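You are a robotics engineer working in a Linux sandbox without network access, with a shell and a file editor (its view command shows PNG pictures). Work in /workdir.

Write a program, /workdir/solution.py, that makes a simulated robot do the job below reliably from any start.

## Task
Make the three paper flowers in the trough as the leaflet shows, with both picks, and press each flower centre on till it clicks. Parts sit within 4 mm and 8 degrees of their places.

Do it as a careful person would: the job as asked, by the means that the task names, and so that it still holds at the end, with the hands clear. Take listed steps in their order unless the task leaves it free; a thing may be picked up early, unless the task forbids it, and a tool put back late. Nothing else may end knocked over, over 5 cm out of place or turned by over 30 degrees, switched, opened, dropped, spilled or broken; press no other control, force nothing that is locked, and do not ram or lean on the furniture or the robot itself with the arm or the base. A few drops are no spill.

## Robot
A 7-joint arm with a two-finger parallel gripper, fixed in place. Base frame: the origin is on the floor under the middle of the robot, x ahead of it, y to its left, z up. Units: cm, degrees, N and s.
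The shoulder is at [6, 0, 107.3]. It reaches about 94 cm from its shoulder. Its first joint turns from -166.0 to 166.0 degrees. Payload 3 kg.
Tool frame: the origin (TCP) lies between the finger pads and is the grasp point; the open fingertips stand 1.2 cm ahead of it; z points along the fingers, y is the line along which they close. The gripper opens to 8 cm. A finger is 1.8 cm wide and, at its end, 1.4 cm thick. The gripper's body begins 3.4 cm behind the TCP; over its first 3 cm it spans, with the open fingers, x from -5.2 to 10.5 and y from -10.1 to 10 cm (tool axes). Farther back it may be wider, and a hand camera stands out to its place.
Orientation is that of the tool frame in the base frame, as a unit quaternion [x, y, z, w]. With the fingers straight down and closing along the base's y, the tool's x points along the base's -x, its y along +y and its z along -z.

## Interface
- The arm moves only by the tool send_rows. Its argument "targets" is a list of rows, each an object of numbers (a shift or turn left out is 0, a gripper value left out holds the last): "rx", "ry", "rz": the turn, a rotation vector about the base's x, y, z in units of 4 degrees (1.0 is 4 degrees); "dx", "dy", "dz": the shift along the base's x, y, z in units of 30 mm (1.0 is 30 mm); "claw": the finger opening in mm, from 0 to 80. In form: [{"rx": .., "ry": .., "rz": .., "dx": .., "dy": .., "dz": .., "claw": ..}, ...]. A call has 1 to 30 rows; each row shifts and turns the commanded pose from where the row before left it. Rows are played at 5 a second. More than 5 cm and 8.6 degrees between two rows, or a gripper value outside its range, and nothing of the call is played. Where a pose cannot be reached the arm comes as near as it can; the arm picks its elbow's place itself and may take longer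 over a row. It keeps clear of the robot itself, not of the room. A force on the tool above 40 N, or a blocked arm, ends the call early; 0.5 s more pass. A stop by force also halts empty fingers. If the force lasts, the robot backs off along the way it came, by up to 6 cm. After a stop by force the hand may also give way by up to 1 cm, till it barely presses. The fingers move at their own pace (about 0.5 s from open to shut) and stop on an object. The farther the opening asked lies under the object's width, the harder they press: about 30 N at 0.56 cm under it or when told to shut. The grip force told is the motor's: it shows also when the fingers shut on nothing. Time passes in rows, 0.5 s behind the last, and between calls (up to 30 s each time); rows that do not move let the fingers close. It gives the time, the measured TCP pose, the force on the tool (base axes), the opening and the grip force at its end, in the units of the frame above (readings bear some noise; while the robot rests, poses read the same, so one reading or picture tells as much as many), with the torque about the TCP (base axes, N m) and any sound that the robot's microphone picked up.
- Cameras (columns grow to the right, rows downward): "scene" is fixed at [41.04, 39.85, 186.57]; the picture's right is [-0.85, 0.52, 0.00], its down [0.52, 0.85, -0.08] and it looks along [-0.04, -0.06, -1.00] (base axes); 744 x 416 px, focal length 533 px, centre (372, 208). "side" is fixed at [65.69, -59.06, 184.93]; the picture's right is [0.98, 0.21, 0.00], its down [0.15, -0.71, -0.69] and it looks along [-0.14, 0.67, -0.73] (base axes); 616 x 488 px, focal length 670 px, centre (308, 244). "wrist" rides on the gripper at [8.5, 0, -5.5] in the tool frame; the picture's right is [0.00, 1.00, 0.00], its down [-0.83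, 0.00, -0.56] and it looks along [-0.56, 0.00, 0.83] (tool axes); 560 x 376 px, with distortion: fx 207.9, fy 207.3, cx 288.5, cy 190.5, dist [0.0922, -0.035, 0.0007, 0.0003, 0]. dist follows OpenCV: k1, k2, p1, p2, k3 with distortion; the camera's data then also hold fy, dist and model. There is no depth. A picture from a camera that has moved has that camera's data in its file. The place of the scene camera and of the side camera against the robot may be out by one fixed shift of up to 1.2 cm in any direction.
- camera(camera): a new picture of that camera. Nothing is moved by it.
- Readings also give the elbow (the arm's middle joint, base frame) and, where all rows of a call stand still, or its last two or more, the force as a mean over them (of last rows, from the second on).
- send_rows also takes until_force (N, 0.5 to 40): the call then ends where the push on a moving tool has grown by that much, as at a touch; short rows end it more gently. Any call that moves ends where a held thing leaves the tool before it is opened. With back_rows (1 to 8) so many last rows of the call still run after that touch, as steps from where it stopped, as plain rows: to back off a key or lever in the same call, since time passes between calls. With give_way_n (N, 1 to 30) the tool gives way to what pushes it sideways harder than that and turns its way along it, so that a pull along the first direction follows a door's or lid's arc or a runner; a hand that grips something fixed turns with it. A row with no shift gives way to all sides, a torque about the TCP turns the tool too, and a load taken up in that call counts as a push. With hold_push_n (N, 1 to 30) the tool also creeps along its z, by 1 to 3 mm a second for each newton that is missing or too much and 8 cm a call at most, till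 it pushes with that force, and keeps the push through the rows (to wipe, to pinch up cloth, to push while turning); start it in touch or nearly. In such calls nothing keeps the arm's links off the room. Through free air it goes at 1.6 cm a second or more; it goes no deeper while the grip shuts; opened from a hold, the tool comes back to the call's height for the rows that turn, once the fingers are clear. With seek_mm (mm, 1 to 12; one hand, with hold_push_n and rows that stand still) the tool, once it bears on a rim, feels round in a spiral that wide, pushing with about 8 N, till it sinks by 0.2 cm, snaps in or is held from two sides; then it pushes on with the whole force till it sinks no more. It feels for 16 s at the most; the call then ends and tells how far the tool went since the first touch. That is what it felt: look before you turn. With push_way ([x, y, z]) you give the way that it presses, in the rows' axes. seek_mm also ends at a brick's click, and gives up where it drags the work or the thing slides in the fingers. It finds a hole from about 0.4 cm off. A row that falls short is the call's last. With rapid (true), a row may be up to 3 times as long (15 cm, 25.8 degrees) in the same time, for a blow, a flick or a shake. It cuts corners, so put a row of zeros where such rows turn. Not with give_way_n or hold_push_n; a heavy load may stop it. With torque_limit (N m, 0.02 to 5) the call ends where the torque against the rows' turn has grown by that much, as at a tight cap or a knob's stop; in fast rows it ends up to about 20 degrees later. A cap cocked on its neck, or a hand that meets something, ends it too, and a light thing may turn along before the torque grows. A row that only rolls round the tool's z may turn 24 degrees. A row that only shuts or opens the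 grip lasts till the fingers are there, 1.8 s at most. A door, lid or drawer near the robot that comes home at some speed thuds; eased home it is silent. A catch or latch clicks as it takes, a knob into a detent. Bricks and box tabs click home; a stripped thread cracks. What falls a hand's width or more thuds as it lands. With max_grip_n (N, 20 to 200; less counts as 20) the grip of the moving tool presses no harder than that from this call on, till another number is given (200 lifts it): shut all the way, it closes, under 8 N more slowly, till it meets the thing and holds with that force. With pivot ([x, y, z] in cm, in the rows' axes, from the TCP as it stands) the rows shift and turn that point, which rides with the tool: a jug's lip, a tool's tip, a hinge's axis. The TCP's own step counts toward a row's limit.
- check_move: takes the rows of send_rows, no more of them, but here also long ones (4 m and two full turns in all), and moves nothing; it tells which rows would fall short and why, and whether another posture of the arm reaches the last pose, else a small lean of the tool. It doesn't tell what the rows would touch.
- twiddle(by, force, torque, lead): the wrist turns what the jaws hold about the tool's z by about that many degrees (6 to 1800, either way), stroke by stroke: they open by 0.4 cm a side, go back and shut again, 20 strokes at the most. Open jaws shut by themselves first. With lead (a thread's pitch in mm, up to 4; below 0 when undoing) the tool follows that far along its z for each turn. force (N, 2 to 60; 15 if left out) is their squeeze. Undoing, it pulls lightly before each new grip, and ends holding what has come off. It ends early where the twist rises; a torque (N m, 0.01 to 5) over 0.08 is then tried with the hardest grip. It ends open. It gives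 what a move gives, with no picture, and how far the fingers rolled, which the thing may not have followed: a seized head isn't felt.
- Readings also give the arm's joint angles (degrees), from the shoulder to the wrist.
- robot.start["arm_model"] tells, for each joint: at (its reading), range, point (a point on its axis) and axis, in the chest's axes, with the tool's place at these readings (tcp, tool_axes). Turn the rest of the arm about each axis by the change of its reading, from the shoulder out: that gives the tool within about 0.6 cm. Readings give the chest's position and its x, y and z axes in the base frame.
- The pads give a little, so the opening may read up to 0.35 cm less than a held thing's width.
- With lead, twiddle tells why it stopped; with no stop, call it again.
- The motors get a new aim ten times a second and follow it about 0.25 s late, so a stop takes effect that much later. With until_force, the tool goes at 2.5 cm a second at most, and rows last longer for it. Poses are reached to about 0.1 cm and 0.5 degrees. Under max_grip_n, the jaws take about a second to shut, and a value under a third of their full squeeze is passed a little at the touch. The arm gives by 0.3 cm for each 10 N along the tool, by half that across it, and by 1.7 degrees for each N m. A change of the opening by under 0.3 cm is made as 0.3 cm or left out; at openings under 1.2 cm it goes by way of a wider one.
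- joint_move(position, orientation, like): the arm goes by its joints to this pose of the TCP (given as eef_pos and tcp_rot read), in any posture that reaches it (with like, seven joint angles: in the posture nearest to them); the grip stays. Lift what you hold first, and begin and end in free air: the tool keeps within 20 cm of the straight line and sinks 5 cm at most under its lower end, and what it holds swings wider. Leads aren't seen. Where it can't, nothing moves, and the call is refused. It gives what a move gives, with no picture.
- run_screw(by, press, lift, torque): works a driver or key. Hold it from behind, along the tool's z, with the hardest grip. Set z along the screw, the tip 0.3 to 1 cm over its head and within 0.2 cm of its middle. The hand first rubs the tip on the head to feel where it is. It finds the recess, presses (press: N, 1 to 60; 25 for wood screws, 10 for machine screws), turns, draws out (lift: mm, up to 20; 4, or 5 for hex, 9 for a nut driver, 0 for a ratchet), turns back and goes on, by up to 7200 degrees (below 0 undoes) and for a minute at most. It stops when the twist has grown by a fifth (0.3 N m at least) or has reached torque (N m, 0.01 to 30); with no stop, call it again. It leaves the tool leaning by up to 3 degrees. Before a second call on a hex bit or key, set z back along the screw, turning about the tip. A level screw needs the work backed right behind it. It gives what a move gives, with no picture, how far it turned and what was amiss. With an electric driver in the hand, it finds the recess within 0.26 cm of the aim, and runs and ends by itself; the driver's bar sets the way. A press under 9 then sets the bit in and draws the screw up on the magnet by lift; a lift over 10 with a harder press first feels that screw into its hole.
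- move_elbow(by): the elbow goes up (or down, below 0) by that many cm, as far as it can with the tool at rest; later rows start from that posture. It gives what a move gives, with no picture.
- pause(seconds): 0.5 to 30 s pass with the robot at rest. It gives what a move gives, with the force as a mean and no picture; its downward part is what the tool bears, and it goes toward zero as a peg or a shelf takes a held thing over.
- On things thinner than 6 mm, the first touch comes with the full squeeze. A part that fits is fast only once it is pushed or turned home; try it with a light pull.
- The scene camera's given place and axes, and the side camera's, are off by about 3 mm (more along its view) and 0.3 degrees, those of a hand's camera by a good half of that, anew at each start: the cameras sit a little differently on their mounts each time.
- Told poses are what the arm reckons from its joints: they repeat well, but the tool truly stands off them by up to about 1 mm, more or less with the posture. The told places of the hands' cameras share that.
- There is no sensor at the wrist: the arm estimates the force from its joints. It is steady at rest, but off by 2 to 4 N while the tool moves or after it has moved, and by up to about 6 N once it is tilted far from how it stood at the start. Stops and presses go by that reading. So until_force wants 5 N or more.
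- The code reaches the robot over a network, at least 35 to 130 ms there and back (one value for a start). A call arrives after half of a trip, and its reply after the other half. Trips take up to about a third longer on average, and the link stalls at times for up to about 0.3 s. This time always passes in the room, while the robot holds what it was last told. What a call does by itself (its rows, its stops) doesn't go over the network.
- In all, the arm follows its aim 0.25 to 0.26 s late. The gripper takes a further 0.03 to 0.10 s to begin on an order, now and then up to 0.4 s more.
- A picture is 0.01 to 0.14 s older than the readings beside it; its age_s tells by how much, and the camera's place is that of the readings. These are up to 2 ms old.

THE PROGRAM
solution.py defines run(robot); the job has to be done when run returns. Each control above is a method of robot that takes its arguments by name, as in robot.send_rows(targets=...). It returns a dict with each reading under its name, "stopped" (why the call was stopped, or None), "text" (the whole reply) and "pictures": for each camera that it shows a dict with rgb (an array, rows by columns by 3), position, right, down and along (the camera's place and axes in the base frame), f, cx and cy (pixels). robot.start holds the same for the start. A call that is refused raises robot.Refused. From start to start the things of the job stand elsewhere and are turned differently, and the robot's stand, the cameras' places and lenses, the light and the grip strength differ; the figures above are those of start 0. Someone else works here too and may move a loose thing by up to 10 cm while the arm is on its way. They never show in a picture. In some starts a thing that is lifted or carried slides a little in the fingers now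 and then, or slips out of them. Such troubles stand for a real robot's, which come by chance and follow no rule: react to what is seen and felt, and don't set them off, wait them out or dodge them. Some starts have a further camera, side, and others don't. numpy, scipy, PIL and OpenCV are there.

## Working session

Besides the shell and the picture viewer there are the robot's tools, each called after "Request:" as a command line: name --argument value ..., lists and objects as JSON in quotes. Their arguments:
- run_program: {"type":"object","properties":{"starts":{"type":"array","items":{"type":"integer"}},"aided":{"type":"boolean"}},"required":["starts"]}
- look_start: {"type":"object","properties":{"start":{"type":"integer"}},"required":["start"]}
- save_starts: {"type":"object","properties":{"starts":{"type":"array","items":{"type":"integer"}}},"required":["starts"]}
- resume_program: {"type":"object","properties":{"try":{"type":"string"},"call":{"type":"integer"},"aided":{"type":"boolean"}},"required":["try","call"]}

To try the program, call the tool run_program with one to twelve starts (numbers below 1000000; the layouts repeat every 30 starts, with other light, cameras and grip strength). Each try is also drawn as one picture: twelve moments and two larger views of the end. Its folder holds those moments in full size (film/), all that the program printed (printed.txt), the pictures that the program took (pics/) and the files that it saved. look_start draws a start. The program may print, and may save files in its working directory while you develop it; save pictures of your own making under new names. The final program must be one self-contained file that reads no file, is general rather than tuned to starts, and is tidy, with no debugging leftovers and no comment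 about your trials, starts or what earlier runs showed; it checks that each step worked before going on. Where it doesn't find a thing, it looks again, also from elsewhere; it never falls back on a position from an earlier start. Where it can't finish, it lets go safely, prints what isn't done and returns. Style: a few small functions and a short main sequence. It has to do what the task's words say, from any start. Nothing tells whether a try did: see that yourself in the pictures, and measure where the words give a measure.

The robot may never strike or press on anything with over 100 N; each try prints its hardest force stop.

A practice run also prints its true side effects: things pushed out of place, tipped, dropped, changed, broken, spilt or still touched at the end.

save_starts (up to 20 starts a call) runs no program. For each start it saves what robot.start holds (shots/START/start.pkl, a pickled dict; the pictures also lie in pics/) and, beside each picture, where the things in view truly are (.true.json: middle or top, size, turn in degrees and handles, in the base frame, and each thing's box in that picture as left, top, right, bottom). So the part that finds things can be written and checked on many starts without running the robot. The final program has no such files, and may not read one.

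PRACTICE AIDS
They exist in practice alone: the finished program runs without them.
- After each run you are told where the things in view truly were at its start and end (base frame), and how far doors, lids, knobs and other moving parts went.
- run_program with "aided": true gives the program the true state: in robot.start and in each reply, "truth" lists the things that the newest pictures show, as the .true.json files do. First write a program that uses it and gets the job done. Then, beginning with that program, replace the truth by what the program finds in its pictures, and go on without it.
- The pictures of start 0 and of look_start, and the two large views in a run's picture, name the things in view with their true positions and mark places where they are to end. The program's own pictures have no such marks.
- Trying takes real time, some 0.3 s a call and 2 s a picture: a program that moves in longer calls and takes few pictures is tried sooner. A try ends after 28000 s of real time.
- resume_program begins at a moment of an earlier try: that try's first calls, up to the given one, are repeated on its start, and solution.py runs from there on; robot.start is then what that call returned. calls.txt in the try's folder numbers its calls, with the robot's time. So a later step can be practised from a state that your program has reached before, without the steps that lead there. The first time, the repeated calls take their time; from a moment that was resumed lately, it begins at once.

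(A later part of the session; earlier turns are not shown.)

```bash
cd /workdir; ls; wc -l src/*; cat src/a_geometry.py src/b_things.py
```

```text
__pycache__
build.sh
bundle.py
cam.py
core.py
data.py
dev.py
ed.py
exp.sh
from.sh
lg.sh
pics
runs
rv.py
shapes.py
sheet.py
shots
solution.py
src
st.py
start0
t1.py
t2.py
t3.py
t4.py
t5.py
t6.py
tmp
truth.py
tv.py
vis.py
   64 src/a_geometry.py
  190 src/b_things.py
  246 src/c_vision.py
  120 src/d_arm.py
  648 src/e_job.py
   65 src/z_dev.py
 1333 total
"""Makes the three paper flowers and sets both picks, as the leaflet shows.

Every thing has a small model of convex pieces. Its pose is found by fitting the model's outline to
the wrist camera's pictures: on the table, in the hand and in its place. Units are cm and degrees.
"""
import copy
import itertools

import cv2
import numpy as np
from numpy.linalg import inv, norm
from scipy.spatial.transform import Rotation

TABLE, TRAY_FLOOR, PEG_TOP, OVER_ALL = 75.0, 75.5, 76.3, 90.5
SHOULDER = np.array([6.0, 0.0, 107.3])


class Trouble(Exception):
    """A step did not work out."""


# ---------------------------------------------------------------- poses (4 x 4 matrices)

def shift(x=0.0, y=0.0, z=0.0):
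    pose = np.eye(4)
    pose[:3, 3] = x, y, z
    return pose


def turn(x=0.0, y=0.0, z=0.0):
    pose = np.eye(4)
    pose[:3, :3] = Rotation.from_rotvec([x, y, z], degrees=True).as_matrix()
    return pose


def turn_of(pose):
    return Rotation.from_matrix(pose[:3, :3]).as_rotvec(degrees=True)


def carry(pose, points):
    return np.asarray(points) @ pose[:3, :3].T + pose[:3, 3]


def placed_at(pose, position):
    return shift(*(position - pose[:3, 3])) @ pose


def bearing(vector):
    return np.degrees(np.arctan2(vector[1], vector[0]))


def tilt_of(pose):
    return np.degrees(np.arccos(np.clip(pose[2, 2], -1, 1)))


def level(pose):
    return shift(*pose[:3, 3]) @ turn(z=bearing(pose[:3, 0]))


def hand_at(position, heading, lean=0.0):
    """Fingers down, the camera looking along the heading, the fingers tipped that way by lean."""
    return shift(*position) @ turn(z=heading) @ turn(y=180 - lean)


# ---------------------------------------------------------------- shapes (lists of convex pieces)

def box(xs, ys, zs):
    return np.array([(x, y, z) for x in xs for y in ys for z in zs], float)


def lathe(*profile):
    a = np.linspace(0, 2 * np.pi, 24, endpoint=False)
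    return np.vstack([np.c_[r * np.cos(a), r * np.sin(a), np.full(len(a), z)] for r, z in profile])


def spun(piece, count):
    return [carry(turn(z=360 * k / count), piece) for k in range(count)]


def bounds(pieces):
    return np.array([box(*zip(piece.min(0), piece.max(0))) for piece in pieces])


def pick_shape(*lobes):
    heads = [np.array([(x, y, z) for x, z in lobe for y in (-0.15, 0.15)]) for lobe in lobes]
    return [box((-0.4, 0.4), (-0.15, 0.15), (0, 4))] + [piece for head in heads for piece in spun(head, 2)]


def stem_shape(length):
    return [lathe((0.3, 0), (0.45, 0.15), (0.45, 4)), lathe((0.35, 4), (0.35, length - 2.4)),
            lathe((0.24, length - 2.4), (0.24, length - 0.18), (0.12, length))]


def leaf_shape():
    rib = (0.6, 0.2, 0.33), (1.07, 0.7, 0.46), (1.85, 0.75, 0.68), (2.83, 0, 0.95)
    blade = np.vstack([box((x,), (-y, y), (z - 0.1, z)) for x, y, z in rib])
    return [lathe((0.7, 0), (0.7, 0.9))] + spun(blade, 2)


def ring_shape(petals, radius, height, tip_length, half_width):
    a = np.linspace(-np.pi / 2, np.pi / 2, 11)
    x, y = np.r_[radius - tip_length * (1 - np.cos(a)), 0.5, 0.5], np.r_[half_width * np.sin(a), -0.3, 0.3]
    z = 0.1 + (height - 0.1) * ((np.hypot(x, y) - 0.5) / (radius - 0.5)) ** 1.4
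    return [lathe((0.6, 0), (0.6, 0.8))] + spun(np.r_[np.c_[x, y, z], np.c_[x, y, z - 0.06]], petals)


def hand_shape(gap):
    """Both fingers, the hand's body, the camera with its stalk, and the wrist, in the tool frame."""
    y = gap / 2
    tip = box((-0.92, 0.92), (y, y + 1.4), (-0.7, 1.15))
    link = np.r_[box((-0.92, 0.92), (y + 0.8, y + 1.9), (-0.5,)), box((-1.2, 1.2), (y + 0.8, y + 2.9), (-3.4,))]
    return spun(tip, 2) + spun(link, 2) + [
        box((-2.3, 2.3), (-10.2, 10.2), (-3.4, -5)), box((-3.3, 3.3), (-10.2, 10.2), (-5, -12)),
        box((-5.3, 0), (-4.5, 4.5), (-3.6, -12)), box((7.2, 11.6), (-2.3, 2.3), (-4.6, -9.5)),
        box((0, 11), (-2, 2), (-6.2, -12)), box((-6.5, 6.5), (-6.5, 6.5), (-11, -30))]


PEGS = [box((x - 0.55, x + 0.55), (y - 0.55, y + 0.55), (0.5, 2)) for x in (-8.5, 0, 8.5) for y in (-8.5, 0, 8.5)]

# Hue with its tolerance, and the ranges of saturation and brightness, with the table taken as white.
COLOURS = {
    'red': (0, 9, .4, .8, .35, 1.15), 'teal': (186, 12, .3, .75, .3, 1.15), 'green': (100, 9, .28, .65, .3, 1.1),
    'light green': (84, 9, .3, .65, .5, 1.25), 'dark green': (135, 16, .22, .65, .15, .65),
    'light brown': (22, 7, .3, .62, .35, .9), 'pink': (331, 14, .18, .55, .55, 1.35),
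    'yellow': (50, 7, .36, .8, .5, 1.35), 'blue': (211, 8, .3, .65, .5, 1.4), 'white': (230, 999, 0, .06, .8, 1.4),
    'orange': (28, 7, .5, .85, .5, 1.3), 'purple': (265, 10, .3, .65, .3, 1.15), 'brown': (15, 8, .24, .55, .15, .68),
    'cream': (50, 14, .07, .24, .36, 1.35), 'clay': (18, 6, .27, .62, .55, 1.2), 'soil': (40, 7, .11, .26, .6, 1.1),
    'dark': (0, 999, 0, 1, 0, .5), 'wood': (36, 6, .26, .55, .45, 1.1), 'slate': (223, 18, .11, .28, .4, .95),
    'grey': (0, 999, 0, .07, .38, 1.4), 'print': (0, 999, .24, .8, .4, 1.1)}


# How a lying part may be taken: the places along it, the hand's turns and rolls, the fingertips' depth under its axis.
WHEN_LYING = {'pick': ((5.05,), (0, 180), (0,), 0.22), 'stem': ((5.2, 6.5, 8.2, 1.5), (0, 180), (0, 4, -4), 0.38),
              'centre': ((0.7,), range(0, 360, 30), (0,), 0.6)}


class Thing:
    """Something on the table. Its pose is kept relative to its host, once it sits in or on one."""

    def __init__(self, name, colours, pieces, turns, solid=None, marks=None):
        self.name, self.colours, self.pieces, self.turns, self.marks = name, colours, pieces, turns, marks
        self.solid = bounds(solid or pieces)
        corners = np.vstack(pieces)
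        self.middle, self.size = (corners.min(0) + corners.max(0)) / 2, np.ptp(corners, axis=0)
        self.host = self.local = self.last_place = None

    @property
    def pose(self):
        return self.host.pose @ self.local if self.host else self.local

    def put(self, pose, host=None):
        self.host, self.local = host, inv(host.pose) @ pose if host else pose
        if pose is not None:
            self.last_place = pose[:3, 3]

    def spins(self):
        """The turns about its axis that leave it looking the same (a round thing has turns = 0)."""
        return [turn(z=angle) for angle in np.arange(0, 360, 360 / (self.turns or 24))]


class Part(Thing):
    """A piece of the kit: where it goes (seat, in its base's frame) and how the jaws take it."""

    def __init__(self, kind, colour, pieces, turns, base, seat, depth, grip_height, width, grip_turn=0):
        super().__init__(f'{colour} {kind}', [colour], pieces, turns)
        self.kind, self.base, self.seat, self.depth = kind, base, seat, depth
        self.grip, self.width = shift(z=grip_height) @ turn(z=grip_turn), width
        self.angle, self.taken = 0.0, False
        if colour == 'cream':
            self.colours += ['white']

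    def rests(self):
        """The ways it can rest on the table: a list of standing poses and, if it can topple, one of lying poses."""
        groups = [[turn(z=angle) for angle in range(0, 360 // (self.turns or 360), 12)]]
        if self.kind in WHEN_LYING:
            groups.append([shift(z=self.size[1] / 2) @ turn(z=angle) @ turn(x=90) for angle in range(0, 360, 12)])
        return [[shift(z=TABLE + 0.25) @ rest for rest in group] for group in groups]

    def put_loose(self, pose):
        """Takes a measured pose; if that is nearly upright, the part counts as upright about its grip."""
        if tilt_of(pose) < 8:
            pose = placed_at(level(pose), carry(pose, self.grip[:3, 3]) - level(pose)[:3, :3] @ self.grip[:3, 3])
        self.put(pose, self.host)

    def grasps(self):
        """Poses of the hand on the part, in groups that hold it alike, each group with a cost."""
        pose = self.pose
        if tilt_of(pose) > 50 and self.kind in WHEN_LYING:
            places, sides, rolls, depth = WHEN_LYING[self.kind]
            for roll, place, side, lean in itertools.product(rolls, places, sides, (-43, -35, 22, 12, 0)):
                corner = carry(pose, (0, 0, place)) - (0, 0, depth - 0.03 * abs(roll))
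                hand = hand_at(corner, bearing(pose[:3, 2]) + side, lean) @ turn(roll)
                cost = 0.4 * places.index(place) + abs(roll) / 4 + 6 * (side % 90 > 0)
                yield cost, [hand @ shift(-0.92 * np.sign(lean), 0, -1.15)]
            return
        leans, offsets = (0, 7, -7, 14, -14, 21, -21), [(0, 0, 0)]
        if self.kind == 'centre':
            leans, offsets = leans + (-32, -43), [(0, y, z) for z in (0, 0.35) for y in (0, 0.35, -0.35)]
        for lean, offset, side in itertools.product(leans, offsets, (90, -90)):
            grip = self.grip @ hand_at(offset, side, lean)
            yield 2 * norm(offset), [pose @ spin @ grip for spin in self.spins()]


def make_trough():
    holes = [lathe((0.44, 4.47)) + (x, 0.6, 0) for x in (-7.5, 0, 7.5)]
    slots = [box((x - 0.47, x + 0.47), (-2.16, -1.84), (4.47,)) for x in (-3.75, 3.75)]
    body = box((-11.62, 11.62), (-3.94, 3.94), (0, 4.83))
    return Thing('trough', ['clay', 'soil'], [body], 1, marks=holes + slots)


def make_tray():
    rims = spun(box((12.8, 13.5), (-15.5, 15.5), (0, 1)), 2) + spun(box((-13.5, 13.5), (14.8, 15.5), (0, 1)), 2)
    return Thing('tray', ['slate'], [box((-13.4, 13.4), (-15.4, 15.4), (0, 1))], 2, solid=rims)


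def make_racks():
    """The two racks, in their tray's frame, and the places where a stem or a pick can stand in them."""
    racks = Thing('racks', ['wood'], [box((-7.5, 11.5), (-10.5, -7.5), (0.5, 2.5)),
                                      box((-4.25, 8.75), (-1.3, 1.3), (0.5, 1.9))], 1)
    racks.places = {'stem': [shift(x, -9, 0.5) for x in (-4.5, 2, 8.5)], 'pick': [shift(x, 0, 0.5) for x in (-1.5, 6)]}
    return racks


def make_leaflet():
    """It is found by its large coloured panel. Its y axis runs up the sheet."""
    panel, sheet = box((0.8, 19), (2.2, 8.4), (0,)), box((-21, 21), (0, 31), (-4, 0))
    return Thing('leaflet', ['print'], [panel], 1, solid=[sheet])


def make_parts(trough):
    """The leaflet's steps, in its order."""
    heart = pick_shape([(0, 3.4), (.45, 3.74), (.99, 4.27), (1.28, 4.94), (1.09, 5.53), (.52, 5.72), (0, 5.22)])
    butterfly = pick_shape([(0, 4), (.91, 4.49), (1.4, 5.17), (1.13, 5.72), (.57, 5.56), (0, 4.9)],
                           [(0, 3.7), (.86, 3.43), (1.19, 3.75), (.91, 4.49), (0, 4.5)])
    parts = [Part('pick', 'red', heart, 2, trough, shift(-3.75, -2, 2.1), 2.5, 5.5, 2.6),
             Part('pick', 'teal', butterfly, 2, trough, shift(3.75, -2, 2.1), 2.5, 5.5, 2.8)]
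    stems = [Part('stem', colour, stem_shape(length), 0, trough, shift(x, 0.6, 2.1), 2.5, length - 2.4, 0.7)
             for colour, x, length in (('light green', -7.5, 8.8), ('dark green', 0, 11.8), ('light brown', 7.5, 10.3))]
    parts += sorted(stems, key=lambda stem: -stem.size[2])
    parts += [Part('leaves', 'green', leaf_shape(), 2, stem, shift(z=4) @ turn(z=20), stem.size[2] - 4, 1.3, 1.4, 90)
              for stem in stems]
    large = ('pink', 6, 5.54, .85, 1.18), ('yellow', 10, 5.6, .81, .69), ('blue', 5, 5.42, .82, 1.31)
    small = ('white', 6, 4, .54, .79), ('orange', 8, 4, .57, .62), ('purple', 5, 3.87, .57, .89)
    for rings, radius, height, depth, grip_height in (large, 2.8, 1.16, 2.4, 1.3), (small, 2, 1.05, 1.6, 1.7):
        for stem, (colour, petals, width, *outline) in zip(stems, rings):
            ring = Part('ring', colour, ring_shape(petals, radius, height, *outline), petals, stem,
                        shift(z=stem.size[2] - depth), depth, grip_height, width)
            ring.grip = shift(x=(radius - width / 2) * (petals % 2)) @ ring.grip
            parts.append(ring)
    dome = [lathe((0.8, 0), (0.8, 1.25), (0.72, 1.41), (0.4, 1.53), (0, 1.6))]
    return parts + [Part('centre', colour, dome, 0, stem, shift(z=stem.size[2] - 0.8), 0.8, 1.5, 1.6)
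                    for stem, colour in zip(stems, ('yellow', 'brown', 'cream'))]
```

```bash
cd /workdir; cat src/d_arm.py
```

```text
# ---------------------------------------------------------------- moving

def raised(pose, height):
    return shift(z=height) @ pose


def heading_of(pose):
    """Where the hand's camera looks, unwrapped into the range that the wrist can turn through."""
    away = bearing(pose[:3, 3] - SHOULDER)
    return away + (bearing(pose[:3, 1]) - 90 - away + 140) % 360 - 140


def path(start, end, step=3.0):
    """Poses that ease from start to end, turning the way that the wrist allows."""
    swing, way = heading_of(end) - heading_of(start), end[:3, 3] - start[:3, 3]
    rest = turn_of(end @ inv(turn(z=swing) @ start))
    count = int(max(norm(way) / step, (abs(swing) + norm(rest)) / 5)) + 1
    return [placed_at(turn(*(t * rest)) @ turn(z=t * swing) @ start, start[:3, 3] + t * way)
            for t in (1 - np.cos(np.linspace(0, np.pi, count + 1)[1:])) / 2]


def strain(pose):
    """How awkward the arm finds a pose, by its stretch, its wrist's twist and the lean. Under 1.3 is easy."""
    away, along = pose[:3, 3] - SHOULDER, pose[:3, 2]
    outward = away * [1, 1, 0] - along * (away[:2] @ along[:2])
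    stretch = norm(away - 20.7 * along - 8.8 * outward / norm(outward))
    lean = 180 - tilt_of(pose)
    twist = abs(heading_of(pose) - bearing(away) - 40) + min(lean, 25)
    return twist / 200 + 0.06 * max(twist - 110, 0) + max(stretch - 68, 0) ** 2 + 0.04 * lean


def clearance(boxes, others):
    """The least gap between two sets of boxes, each given by its eight corners (below 0 where they overlap)."""
    def gaps(first, second):
        axes = first[:, [4, 2, 1]] - first[:, :1]
        axes /= norm(axes, axis=2, keepdims=True)
        own, other = np.einsum('iak,ick->iac', axes, first), np.einsum('iak,jck->ijac', axes, second)
        return np.maximum(other.min(3) - own.max(2)[:, None], own.min(2)[:, None] - other.max(3)).max(2)
    return np.maximum(gaps(boxes, others), gaps(others, boxes).T).min()


class Arm:
    """Moves the robot. aim is the pose last commanded, pose the one measured."""

    def __init__(self, robot):
        self.robot, self.mount_error, self.clicked = robot, np.zeros(3), False
        self.take(robot.start, True)

    def take(self, reply, stopped):
        self.reply, self.gap = reply, reply['finger_gap']
        self.pose = shift(*reply['eef_pos'])
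        self.pose[:3, :3] = Rotation.from_quat(reply['tcp_rot']).as_matrix()
        if stopped:
            self.aim = self.pose

    def rows_to(self, poses):
        """Rows through these poses, rounded as the robot rounds them, and the pose at which they end."""
        rows, aim = [], self.aim
        for pose in poses:
            step, swing = (pose - aim)[:3, 3].round(2), turn_of(pose @ inv(aim)).round(1)
            rows.append(dict(zip(('dx', 'dy', 'dz', 'rx', 'ry', 'rz'), np.r_[step / 3, swing / 4].tolist())))
            aim = placed_at(turn(*swing) @ aim, aim[:3, 3] + step)
        return rows, aim

    def reaches(self, pose):
        """Tells whether the arm can come down to this pose from above. The robot is asked where in doubt."""
        over = raised(pose, max(OVER_ALL + 4 - pose[2, 3], 0))
        if max(strain(pose), strain(over)) < 1.3:
            return True
        poses = path(self.aim, over)
        rows = self.rows_to(poses[::len(poses) // 20 + 1] + [over, pose, raised(pose, -0.5)])[0]
        return 'would fall short' not in self.robot.check_move(targets=rows)

    def play(self, poses, gap=None, **options):
        """Sends rows through these poses; tells whether all were played."""
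        for first in range(0, len(poses), 30):
            rows, self.aim = self.rows_to(poses[first:first + 30])
            if gap is not None:
                rows[0]['claw'] = float(np.clip(10 * gap, 0, 80))
            reply = self.robot.send_rows(targets=rows, **options)
            self.take(reply, reply['stopped'])
            self.clicked |= 'snap' in reply['text'] or 'click' in reply['text']
            note('rows', self, len(rows), gap, options)
            if reply['stopped']:
                return False
        return True

    def go(self, pose, gap=None, step=3.0, **options):
        """Moves through free air."""
        for _ in range(4):
            played = self.play(path(self.aim, pose, step), gap, **options)
            if played and norm((self.pose - pose)[:3, 3]) < 0.6:
                return
            if not played and 'left the tool' not in self.reply['stopped']:
                raise Trouble('the hand met something')
            self.aim = self.pose
        raise Trouble('a pose is out of reach')

    def settle(self, pose):
        """Spirals in on a nearby pose, which frees the joints' friction and lands closer than a straight move."""
        spiral = [shift(*(0.025 * k * np.array([np.cos(2.1 * k), np.sin(2.1 * k)]))) @ pose for k in range(8, -1, -1)]
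        for _ in range(3):
            if self.play(path(self.aim, pose)[:-1] + spiral) and norm((self.pose - pose)[:3, 3]) < 0.1:
                break
            self.aim = self.pose

    def jaws(self, gap, force=20):
        self.play([self.aim], gap, max_grip_n=force)

    def swing_to(self, pose):
        away = bearing(pose[:3, 3] - SHOULDER)
        self.take(self.robot.joint_move(position=pose[:3, 3].tolist(), like=[away, -30, 0, 140, 0, 65, away],
                                        orientation=Rotation.from_matrix(pose[:3, :3]).as_quat().tolist()), True)

    def look(self):
        view = View(self.robot.camera(camera='wrist')['pictures']['wrist'], self.gap, self.mount_error)
        note('look', view)
        return view
```

```bash
cd /workdir; sed -n 1,330p src/e_job.py
```

```text
# ---------------------------------------------------------------- the job

def vantage(point, height, swing=0.0):
    """An upright hand at this height, with the point in the clear part of the camera's picture."""
    heading = bearing(point[:3] - SHOULDER) + swing
    position = carry(shift(*point[:2]) @ turn(z=heading), [8.5 - 0.45 * (height + 5.5 - TABLE), 0, height])
    out = position[:2] - SHOULDER[:2]
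    reach = np.clip(norm(out), 32, 75)
    return hand_at([*(SHOULDER[:2] + out * reach / norm(out)), max(height, 82 + norm(out) - reach)], heading)


def has_slipped(before, after):
    """Tells whether two poses of a part in the hand differ by more than a measurement does."""
    return norm((after - before)[:3, 3]) > 0.2 or norm(turn_of(after @ inv(before))) > 6


class Job:
    """What is known about the table, and the steps that change it."""

    def __init__(self, robot):
        self.robot, self.arm = robot, Arm(robot)
        self.trough, self.leaflet, self.racks = make_trough(), make_leaflet(), make_racks()
        self.rack_tray, self.peg_tray = make_tray(), make_tray()
        self.parts = make_parts(self.trough)
        self.done, self.tray_place = [], None
        self.held = self.hold = self.first_hold = self.origin = None

    # ---- keeping clear

    def obstacles(self, near, without=()):
        things = [self.trough, self.leaflet, self.racks, self.rack_tray, self.peg_tray] + self.parts
        boxes = [carry(thing.pose, thing.solid) for thing in things if thing.local is not None and thing not in without]
        pegs = carry(self.peg_tray.pose, PEGS)
        pegs = pegs[norm(pegs.mean(1)[:, :2] - near[:2], axis=1) > 1.2]
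        boxes = np.vstack(boxes + [pegs, [box((-300, 300), (-300, 300), (0, TABLE))]])
        return boxes[norm(near[:2].clip(boxes.min(1)[:, :2], boxes.max(1)[:, :2]) - near[:2], axis=1) < 25]

    def is_free(self, poses, margin):
        """Tells whether the open hand, with what it holds, keeps that far from everything in these poses."""
        body = bounds(hand_shape(8))
        body = np.r_[body, carry(self.hold, self.held.solid)] if self.held else body
        return all(clearance(carry(pose, body), self.obstacles(pose[:3, 3])) > margin for pose in poses)

    def travel(self, pose, gap=None):
        """Goes up, across above everything, and down to the pose."""
        arm = self.arm
        hang = 1.2 if self.held is None else max(self.hold[2, 3], 1.2)
        if norm((pose - arm.aim)[:2, 3]) + norm(turn_of(pose @ inv(arm.aim))) / 5 > 0.5:
            for height in OVER_ALL + hang + np.arange(0, 16, 3):
                start, end = (raised(stop, max(height - stop[2, 3], 0)) for stop in (arm.aim, pose))
                if self.is_free(path(start, end), 0.8):
                    break
            if start[2, 3] > arm.aim[2, 3] + 0.2:
                arm.go(start)
            arm.go(end, gap)
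        if not np.allclose(arm.aim, pose, atol=0.01):
            arm.go(pose, gap)

    def keep_low(self, goal):
        """Carries a part toward the goal without rising, as far as the way is free. So it has less far to fall."""
        start = end = self.arm.aim
        for pose in path(start, raised(goal, (start - goal)[2, 3]), 2):
            if strain(pose) > strain(start) + 1 or not self.is_free([raised(pose, z) for z in (0, 4, 8)], 1):
                break
            end = pose
        if norm((end - start)[:3, 3]) > 2:
            self.arm.go(end)

    def beside(self, hand):
        """A pose to one side of this one, as low as is safe: a picture from each of the two tells depth."""
        for height, y in itertools.product(range(0, 16, 2), (7, -7, 4, -4)):
            pose, over = raised(hand @ shift(y=y), height), raised(hand, height)
            if self.is_free(path(pose, over) + [pose, raised(pose, 4)], 1) and self.arm.reaches(pose):
                break
        return pose, over

    def easiest(self, hands, gap, without, limit=12.0, slack=0.0, load=(), move=None):
        """Of these poses of the hand, the one that is easiest to reach from above: (cost, pose)."""
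        best, body = (limit, None), np.array([*bounds(hand_shape(gap)), *load])
        for cost, hand in sorted(((max(strain(h), strain(raised(h, 15))), h) for h in hands), key=lambda c: c[0]):
            if cost < best[0]:
                stops = [hand] if move is None else [hand, move @ hand]
                swept = np.vstack([carry(raised(stop, z), body) for stop in stops for z in (slack, 2, 4, 7)])
                room = clearance(swept, self.obstacles(hand[:3, 3], without))
                cost += max(1.2 - room, 0) + 40 * max(0.2 - room, 0)
                if cost < best[0] and room > 0.05 and self.arm.reaches(hand):
                    best = cost, hand
        return best if best[1] is not None else (np.inf, None)

    def plan_release(self, part, hold, slack=0.0):
        """The hand's pose for letting the part go. Leaves slide the last of the way, as the stem meets the palm."""
        if tilt_of(hold) < (155 if part.kind == 'centre' else 120):
            return np.inf, None
        seat = level(part.base.pose @ part.seat)
        drops = np.arange(max(part.depth - 4.4, 0), part.depth - 1.3, 0.7) if part.kind == 'leaves' else [0]
        plans = [self.easiest([raised(seat, drop) @ spin @ inv(hold) for spin in part.spins()], part.width + 0.8,
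                              (part, part.base if part.base.host else None), slack=slack) for drop in drops]
        return min(((cost + 0.5 * k, hand) for k, (cost, hand) in enumerate(plans)), key=lambda plan: plan[0])

    def plan_set_down(self, part, hold):
        """The hand's pose for putting a part on a free spot of the racks' tray, from where it is easy to take.

        A centre is set as upright as can be. A stem or a pick is laid so that a leaning hand can take it.
        """
        def error(lean):
            tilt = tilt_of(hand_at((0, 0, 0), 0, lean) @ hold)
            return max(tilt - 10, 0) if part.kind == 'centre' else abs(tilt - 90)

        lean = min(range(-43, 23), key=lambda lean: error(lean) + 0.1 * abs(lean))
        corners = np.vstack([*carry(hold, np.vstack(part.pieces)), hand_shape(0)[0]])
        height = 0.7 - carry(hand_at((0, 0, 0), 0, lean), corners)[:, 2].min()
        spots = carry(self.racks.pose, [(x, y, height) for x in (-6, 0, 6) for y in (5, 10)])
        hands = [hand_at(spot, heading, lean) for spot in spots for heading in range(0, 360, 24)]
        if part.kind != 'centre':
            hands = [hand for hand in hands if strain(hand_at(hand[:3, 3], bearing((hand @ hold)[:3, 2]), -43)) < 3]
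        cost, hand = self.easiest(hands, part.width + 0.8, (part,), load=carry(hold, part.solid))
        return cost + 10 + 0.2 * min(max(error(lean) - 10, 0), 30), hand

    def plan_grasp(self, part):
        """The hand's pose on the part, in the part's frame, chosen so that both taking and placing it are easy."""
        best, slack = (35.0, None), 0.5 * (tilt_of(part.pose) > 50)
        for extra, hands in part.grasps():
            cost, hand = self.easiest(hands, part.width + 0.8, (part,), min(best[0] - extra - 0.3, 16), slack)
            if hand is not None:
                placing = self.plan_release(part, inv(hand) @ part.pose)[0]
                if placing == np.inf and part.kind in WHEN_LYING:
                    placing = self.plan_set_down(part, inv(hand) @ part.pose)[0]
                best = min(best, (extra + cost + placing, hand), key=lambda plan: plan[0])
        note('plan', part, best)
        return None if best[1] is None else inv(part.pose) @ best[1]

    # ---- finding things

    def look_at(self, point, height, swing=0.0):
        poses = [vantage(point, z, swing) for z in range(height, 126, 2)]
        free = (pose for pose in poses if self.is_free([pose, raised(pose, 4), raised(pose, 8)], 1))
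        self.travel(next(free, poses[-1]), None if self.held else 8)
        return self.arm.look()

    def mask(self, view, things):
        """The pixels that these things cover, as far as it is known where they are."""
        covered = [view.silhouette(thing.solid, thing.pose) for thing in things if thing.local is not None]
        return grown(np.any(covered + [view.hidden], axis=0), 1)

    def read_table(self, view):
        """Finds both trays and the trough in one picture; tells whether all are there."""
        trays = sorted(find_trays(view), key=lambda pose: -max(self.rack_match(view, pose)[0], 0))
        if len(trays) != 2:
            return False
        self.rack_tray.put(trays[0])
        self.peg_tray.put(trays[1])
        self.tray_place = trays[0][:3, 3]
        middle, trays = (trays[0] + trays[1])[:3, 3] / 2, [(self.rack_tray.pieces, pose) for pose in trays]
        ignore = np.any([view.silhouette(*tray) for tray in trays], axis=0)
        rests = [shift(z=TABLE) @ turn(z=angle) for angle in range(0, 360, 15)]
        score, pose = find(view, self.trough, rests, middle, 25, FLAT, ignore)
        if score < 0.12:
            return False
        self.trough.put(pose)
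        note('table', self, view)
        return True

    def rack_match(self, view, tray):
        return max((slide(view, self.racks, tray @ turn(z=angle), 1) for angle in (0, 180)), key=lambda match: match[0])

    def survey(self):
        """Looks over the table, which lies under the scene camera, from high up."""
        scene = self.robot.start['pictures']['scene']
        middle = np.array(scene['position']) + np.multiply(scene['along'], scene['position'][2] - TABLE)
        for reach, swing, height in (38, 0, 113), (38, 0, 122), (48, 0, 120), (40, 15, 120), (40, -15, 120):
            heading = bearing(middle - SHOULDER) + swing
            pose = hand_at(carry(shift(*SHOULDER[:2]) @ turn(z=heading), (reach, 0, height)), heading)
            self.arm.swing_to(pose)
            self.arm.go(pose, 8)
            error, share = mount_error(self.arm.look(), self.arm.gap)
            self.arm.mount_error += error * (share > 0.5)
            if self.read_table(self.arm.look()):
                self.find_leaflet()
                return self.find_trough()
        raise Trouble('the trays and the trough were not all found')

    def find_leaflet(self):
        """It stands behind the trays, and the hand has to keep clear of it."""
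        middle = (self.rack_tray.pose + self.peg_tray.pose)[:3, 3] / 2
        away = bearing(middle - SHOULDER)
        point = middle + carry(turn(z=away), (20, 0, 0))
        rests = [shift(z=TABLE) @ turn(z=away - angle) @ turn(x=59.3) for angle in range(50, 131, 8)]
        for height, swing in (104, 0), (106, -30), (106, 30), (112, 0):
            view = self.look_at(point, height, swing)
            ignore = self.mask(view, [self.trough, self.racks])
            score, pose = find(view, self.leaflet, rests, point, 30, FLAT, ignore)
            note('leaflet', self, view, score, pose)
            if score > 0.45:
                return self.leaflet.put(pose)
        raise Trouble('the leaflet was not found')

    def find_trough(self):
        """Looks at the trough from close by. Once its holes are filled, it is taken to face the same way as before."""
        trough = self.trough
        for height, swing in (97, 0), (104, 0), (100, 35), (100, -35):
            view = self.look_at(trough.pose[:3, 3], height, swing)
            angles = range(-60, 61, 12) if self.done else range(0, 360, 15)
            rests = [placed_at(trough.pose @ turn(z=angle), [0, 0, TABLE]) for angle in angles]
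            rough = find(view, trough, rests, trough.pose[:3, 3], 18, FLAT, self.mask(view, [self.leaflet]))[1]
            fits = [fit(trough, pose @ shift(x) @ turn(z=flip), [view], FLAT) for pose in (trough.pose, rough)
                    for x in (-1, 0, 1) for flip in ((0,) if self.done else (0, 180)) if pose is not None]
            score, pose = max(((merit(view, trough, *result), result[0]) for result in fits), key=lambda m: m[0])
            note('trough', self, view, score, pose)
            if score > 0.25:
                return trough.put(level(pose))
        raise Trouble('the trough was not found')

    def find_in_racks(self, swing):
        """Sees which picks and stems stand where in the racks."""
        view = self.look_at(self.rack_tray.pose[:3, 3], 101, swing)
        trays = [pose for pose in find_trays(view) if norm((pose - self.rack_tray.pose)[:3, 3]) < 20]
        pose, share = fit(self.racks, self.rack_match(view, (trays + [self.rack_tray.pose])[0])[1], [view], FLAT)
        note('racks', self, view, share, pose)
        if share < 0.5:
            raise Trouble('the racks were not found')
        self.racks.put(level(pose))
        self.rack_tray.put(level(pose))
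        for part in self.loose(*self.racks.places):
            matches = [slide(view, part, self.racks.pose @ place, 0.2) for place in self.racks.places[part.kind]]
            k = np.argmax([score for score, _ in matches])
            note('found', part, view, matches[k][0], matches[k][1])
            part.put(self.racks.pose @ self.racks.places[part.kind][k] if matches[k][0] > 0.12 else None)
        return view

    def find_on_pegs(self, swing):
        """Sees where the leaves and the petal rings are."""
        view = self.look_at(self.peg_tray.pose[:3, 3], 98, swing)
        for pose in find_trays(view):
            if norm((pose - self.peg_tray.pose)[:3, 3]) < 20:
                self.peg_tray.put(pose)
        ignore = ~view.silhouette(self.peg_tray.pieces, raised(self.peg_tray.pose, 0.5))
        ignore = ~grown(~ignore, 4) | self.mask(view, [self.trough] + self.done)
        for part in self.loose('leaves', 'ring'):
            rests = [shift(z=PEG_TOP) @ turn(z=angle) for angle in range(0, 360 // part.turns, 12)]
            score, pose = find(view, part, rests, self.peg_tray.pose[:3, 3], 22, FLAT, ignore)
            note('found', part, view, score, pose)
            part.put(level(pose) if score > 0.3 else None)
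            ignore |= self.mask(view, [part]) if part.kind == 'leaves' else False

    def find_astray(self, part, point, masked):
        """Looks for a part that stands or lies free near this point, from above and then from close by."""
        def views_of(place, height):
            views = [self.look_at(place, height, swing) for swing in (-35, 35)]
            return [view.hiding(self.mask(view, masked)) for view in views]

        views = views_of(point, 95)
        for other in self.loose('centre') if part.kind == 'centre' else [part]:
            score, pose = locate(other, views, point, 22)
            note('found', other, views[0], score, pose)
            if score > (0.1 if other is part else 0.3):
                other.put(pose)
        if part.local is not None:
            middle = carry(part.pose, part.middle)
            views = views_of(middle, 83)
            rests = sum(part.rests(), []) if part.kind == 'centre' else [part.pose @ turn(x) for x in (0, 180)]
            poses = [part.pose] + [shift(*(middle - carry(rest, part.middle))) @ rest for rest in rests]
            tilt = 1 if part.kind == 'centre' else 10
            pose, share = best_fit(part, poses, views, (0.5, 0.5, 0.5, tilt, tilt, 10), 1, frame=shift(*middle))
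            note('close', part, views[-1], share, pose)
            part.put_loose(pose) if share > 0.5 else part.put(None)

    def loose(self, *kinds):
        return [part for part in self.parts if part.kind in kinds and part not in self.done]

    def search(self, part, at_home):
        """Looks for the part where the kit keeps it, and failing that all over the table."""
        part.put(None)
        for swing in (0, 35) if at_home else ():
            self.find_on_pegs(swing) if part.kind in ('leaves', 'ring') else self.find_in_racks(swing)
            if part.local is not None and part.kind != 'centre':
                return
            if part.kind == 'centre':
                break
        racks, trough, pegs = (thing.pose[:3, 3] for thing in (self.racks, self.trough, self.peg_tray))
        start = racks if part.last_place is None else part.last_place
        points = [(racks + trough) / 2, trough, (pegs + trough) / 2, pegs]
        points += list(carry(self.racks.pose, [(x, y, 0) for x in (-11, 11) for y in (-15, 9)]))
        masked = [self.leaflet] + self.done + [twin for twin in self.parts if twin.name == part.name and twin is not part]
        for more in [self.trough, self.racks], []:
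            for point in sorted([start] + points, key=lambda point: norm(point - start)):
                self.find_astray(part, point, masked + more)
                if part.local is not None:
                    return
        raise Trouble(f'the {part.name} was not found')

    # ---- taking and placing

    def grip(self, part, grasp):
        """Looks at the part from the side and from just above, goes down to it and closes the jaws."""
        arm, views, lying = self.arm, [], tilt_of(part.pose) > 50
        hand, above = raised(part.pose @ grasp, 4), -9 if lying else {'pick': 2.5, 'stem': 5.2}.get(part.kind, -9)
        aside, over = self.beside(hand)
        self.travel(aside, part.width + 0.8 + 1.5 * (part.kind in ('stem', 'leaves')))
        for stops in (), (over, hand):
            for stop in stops:
                arm.go(stop)
            views.append(arm.look())
            pose, share = fit(part, part.pose, views, (0.4, 0.4, 0.2 if stops else 0.01, 1, 1, 5), above=above)
            note('close', part, views[-1], share, pose)
            if share < 0.35 or seen_share(views[-1], part, pose, above) < 0.25:
                part.put(None)
                raise Trouble(f'the {part.name} is no longer where it was')
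            part.put_loose(pose)
        hand = part.pose @ grasp
        arm.go(raised(hand, 2), part.width + 0.8)
        arm.go(raised(hand, 0.5 * lying), step=1, until_force=12)
        arm.settle(raised(hand, 0.5 * lying))
        if lying:
            arm.play(path(arm.aim, hand, 0.08), until_force=5)
        if part.kind == 'ring':
            self.pinch(part)
        else:
            arm.jaws(part.width - 1.2, 30 if part.kind == 'centre' else 20)

    def pinch(self, ring):
        """Closes on the petal tips a little farther each time, until they are felt. A hard grip would crack them."""
        arm, gap = self.arm, ring.width - 0.06
        for k in range(12):
            arm.jaws(gap)
            force = arm.reply['gripper_force']
            arm.jaws(max(arm.gap, gap - 0.18))
            if force + arm.reply['gripper_force'] > 0.9:
                return
            gap = np.clip(arm.gap - 0.06, gap - 0.03, gap)
            arm.jaws(ring.width + 0.5 + 0.13 * (k % 4))
```

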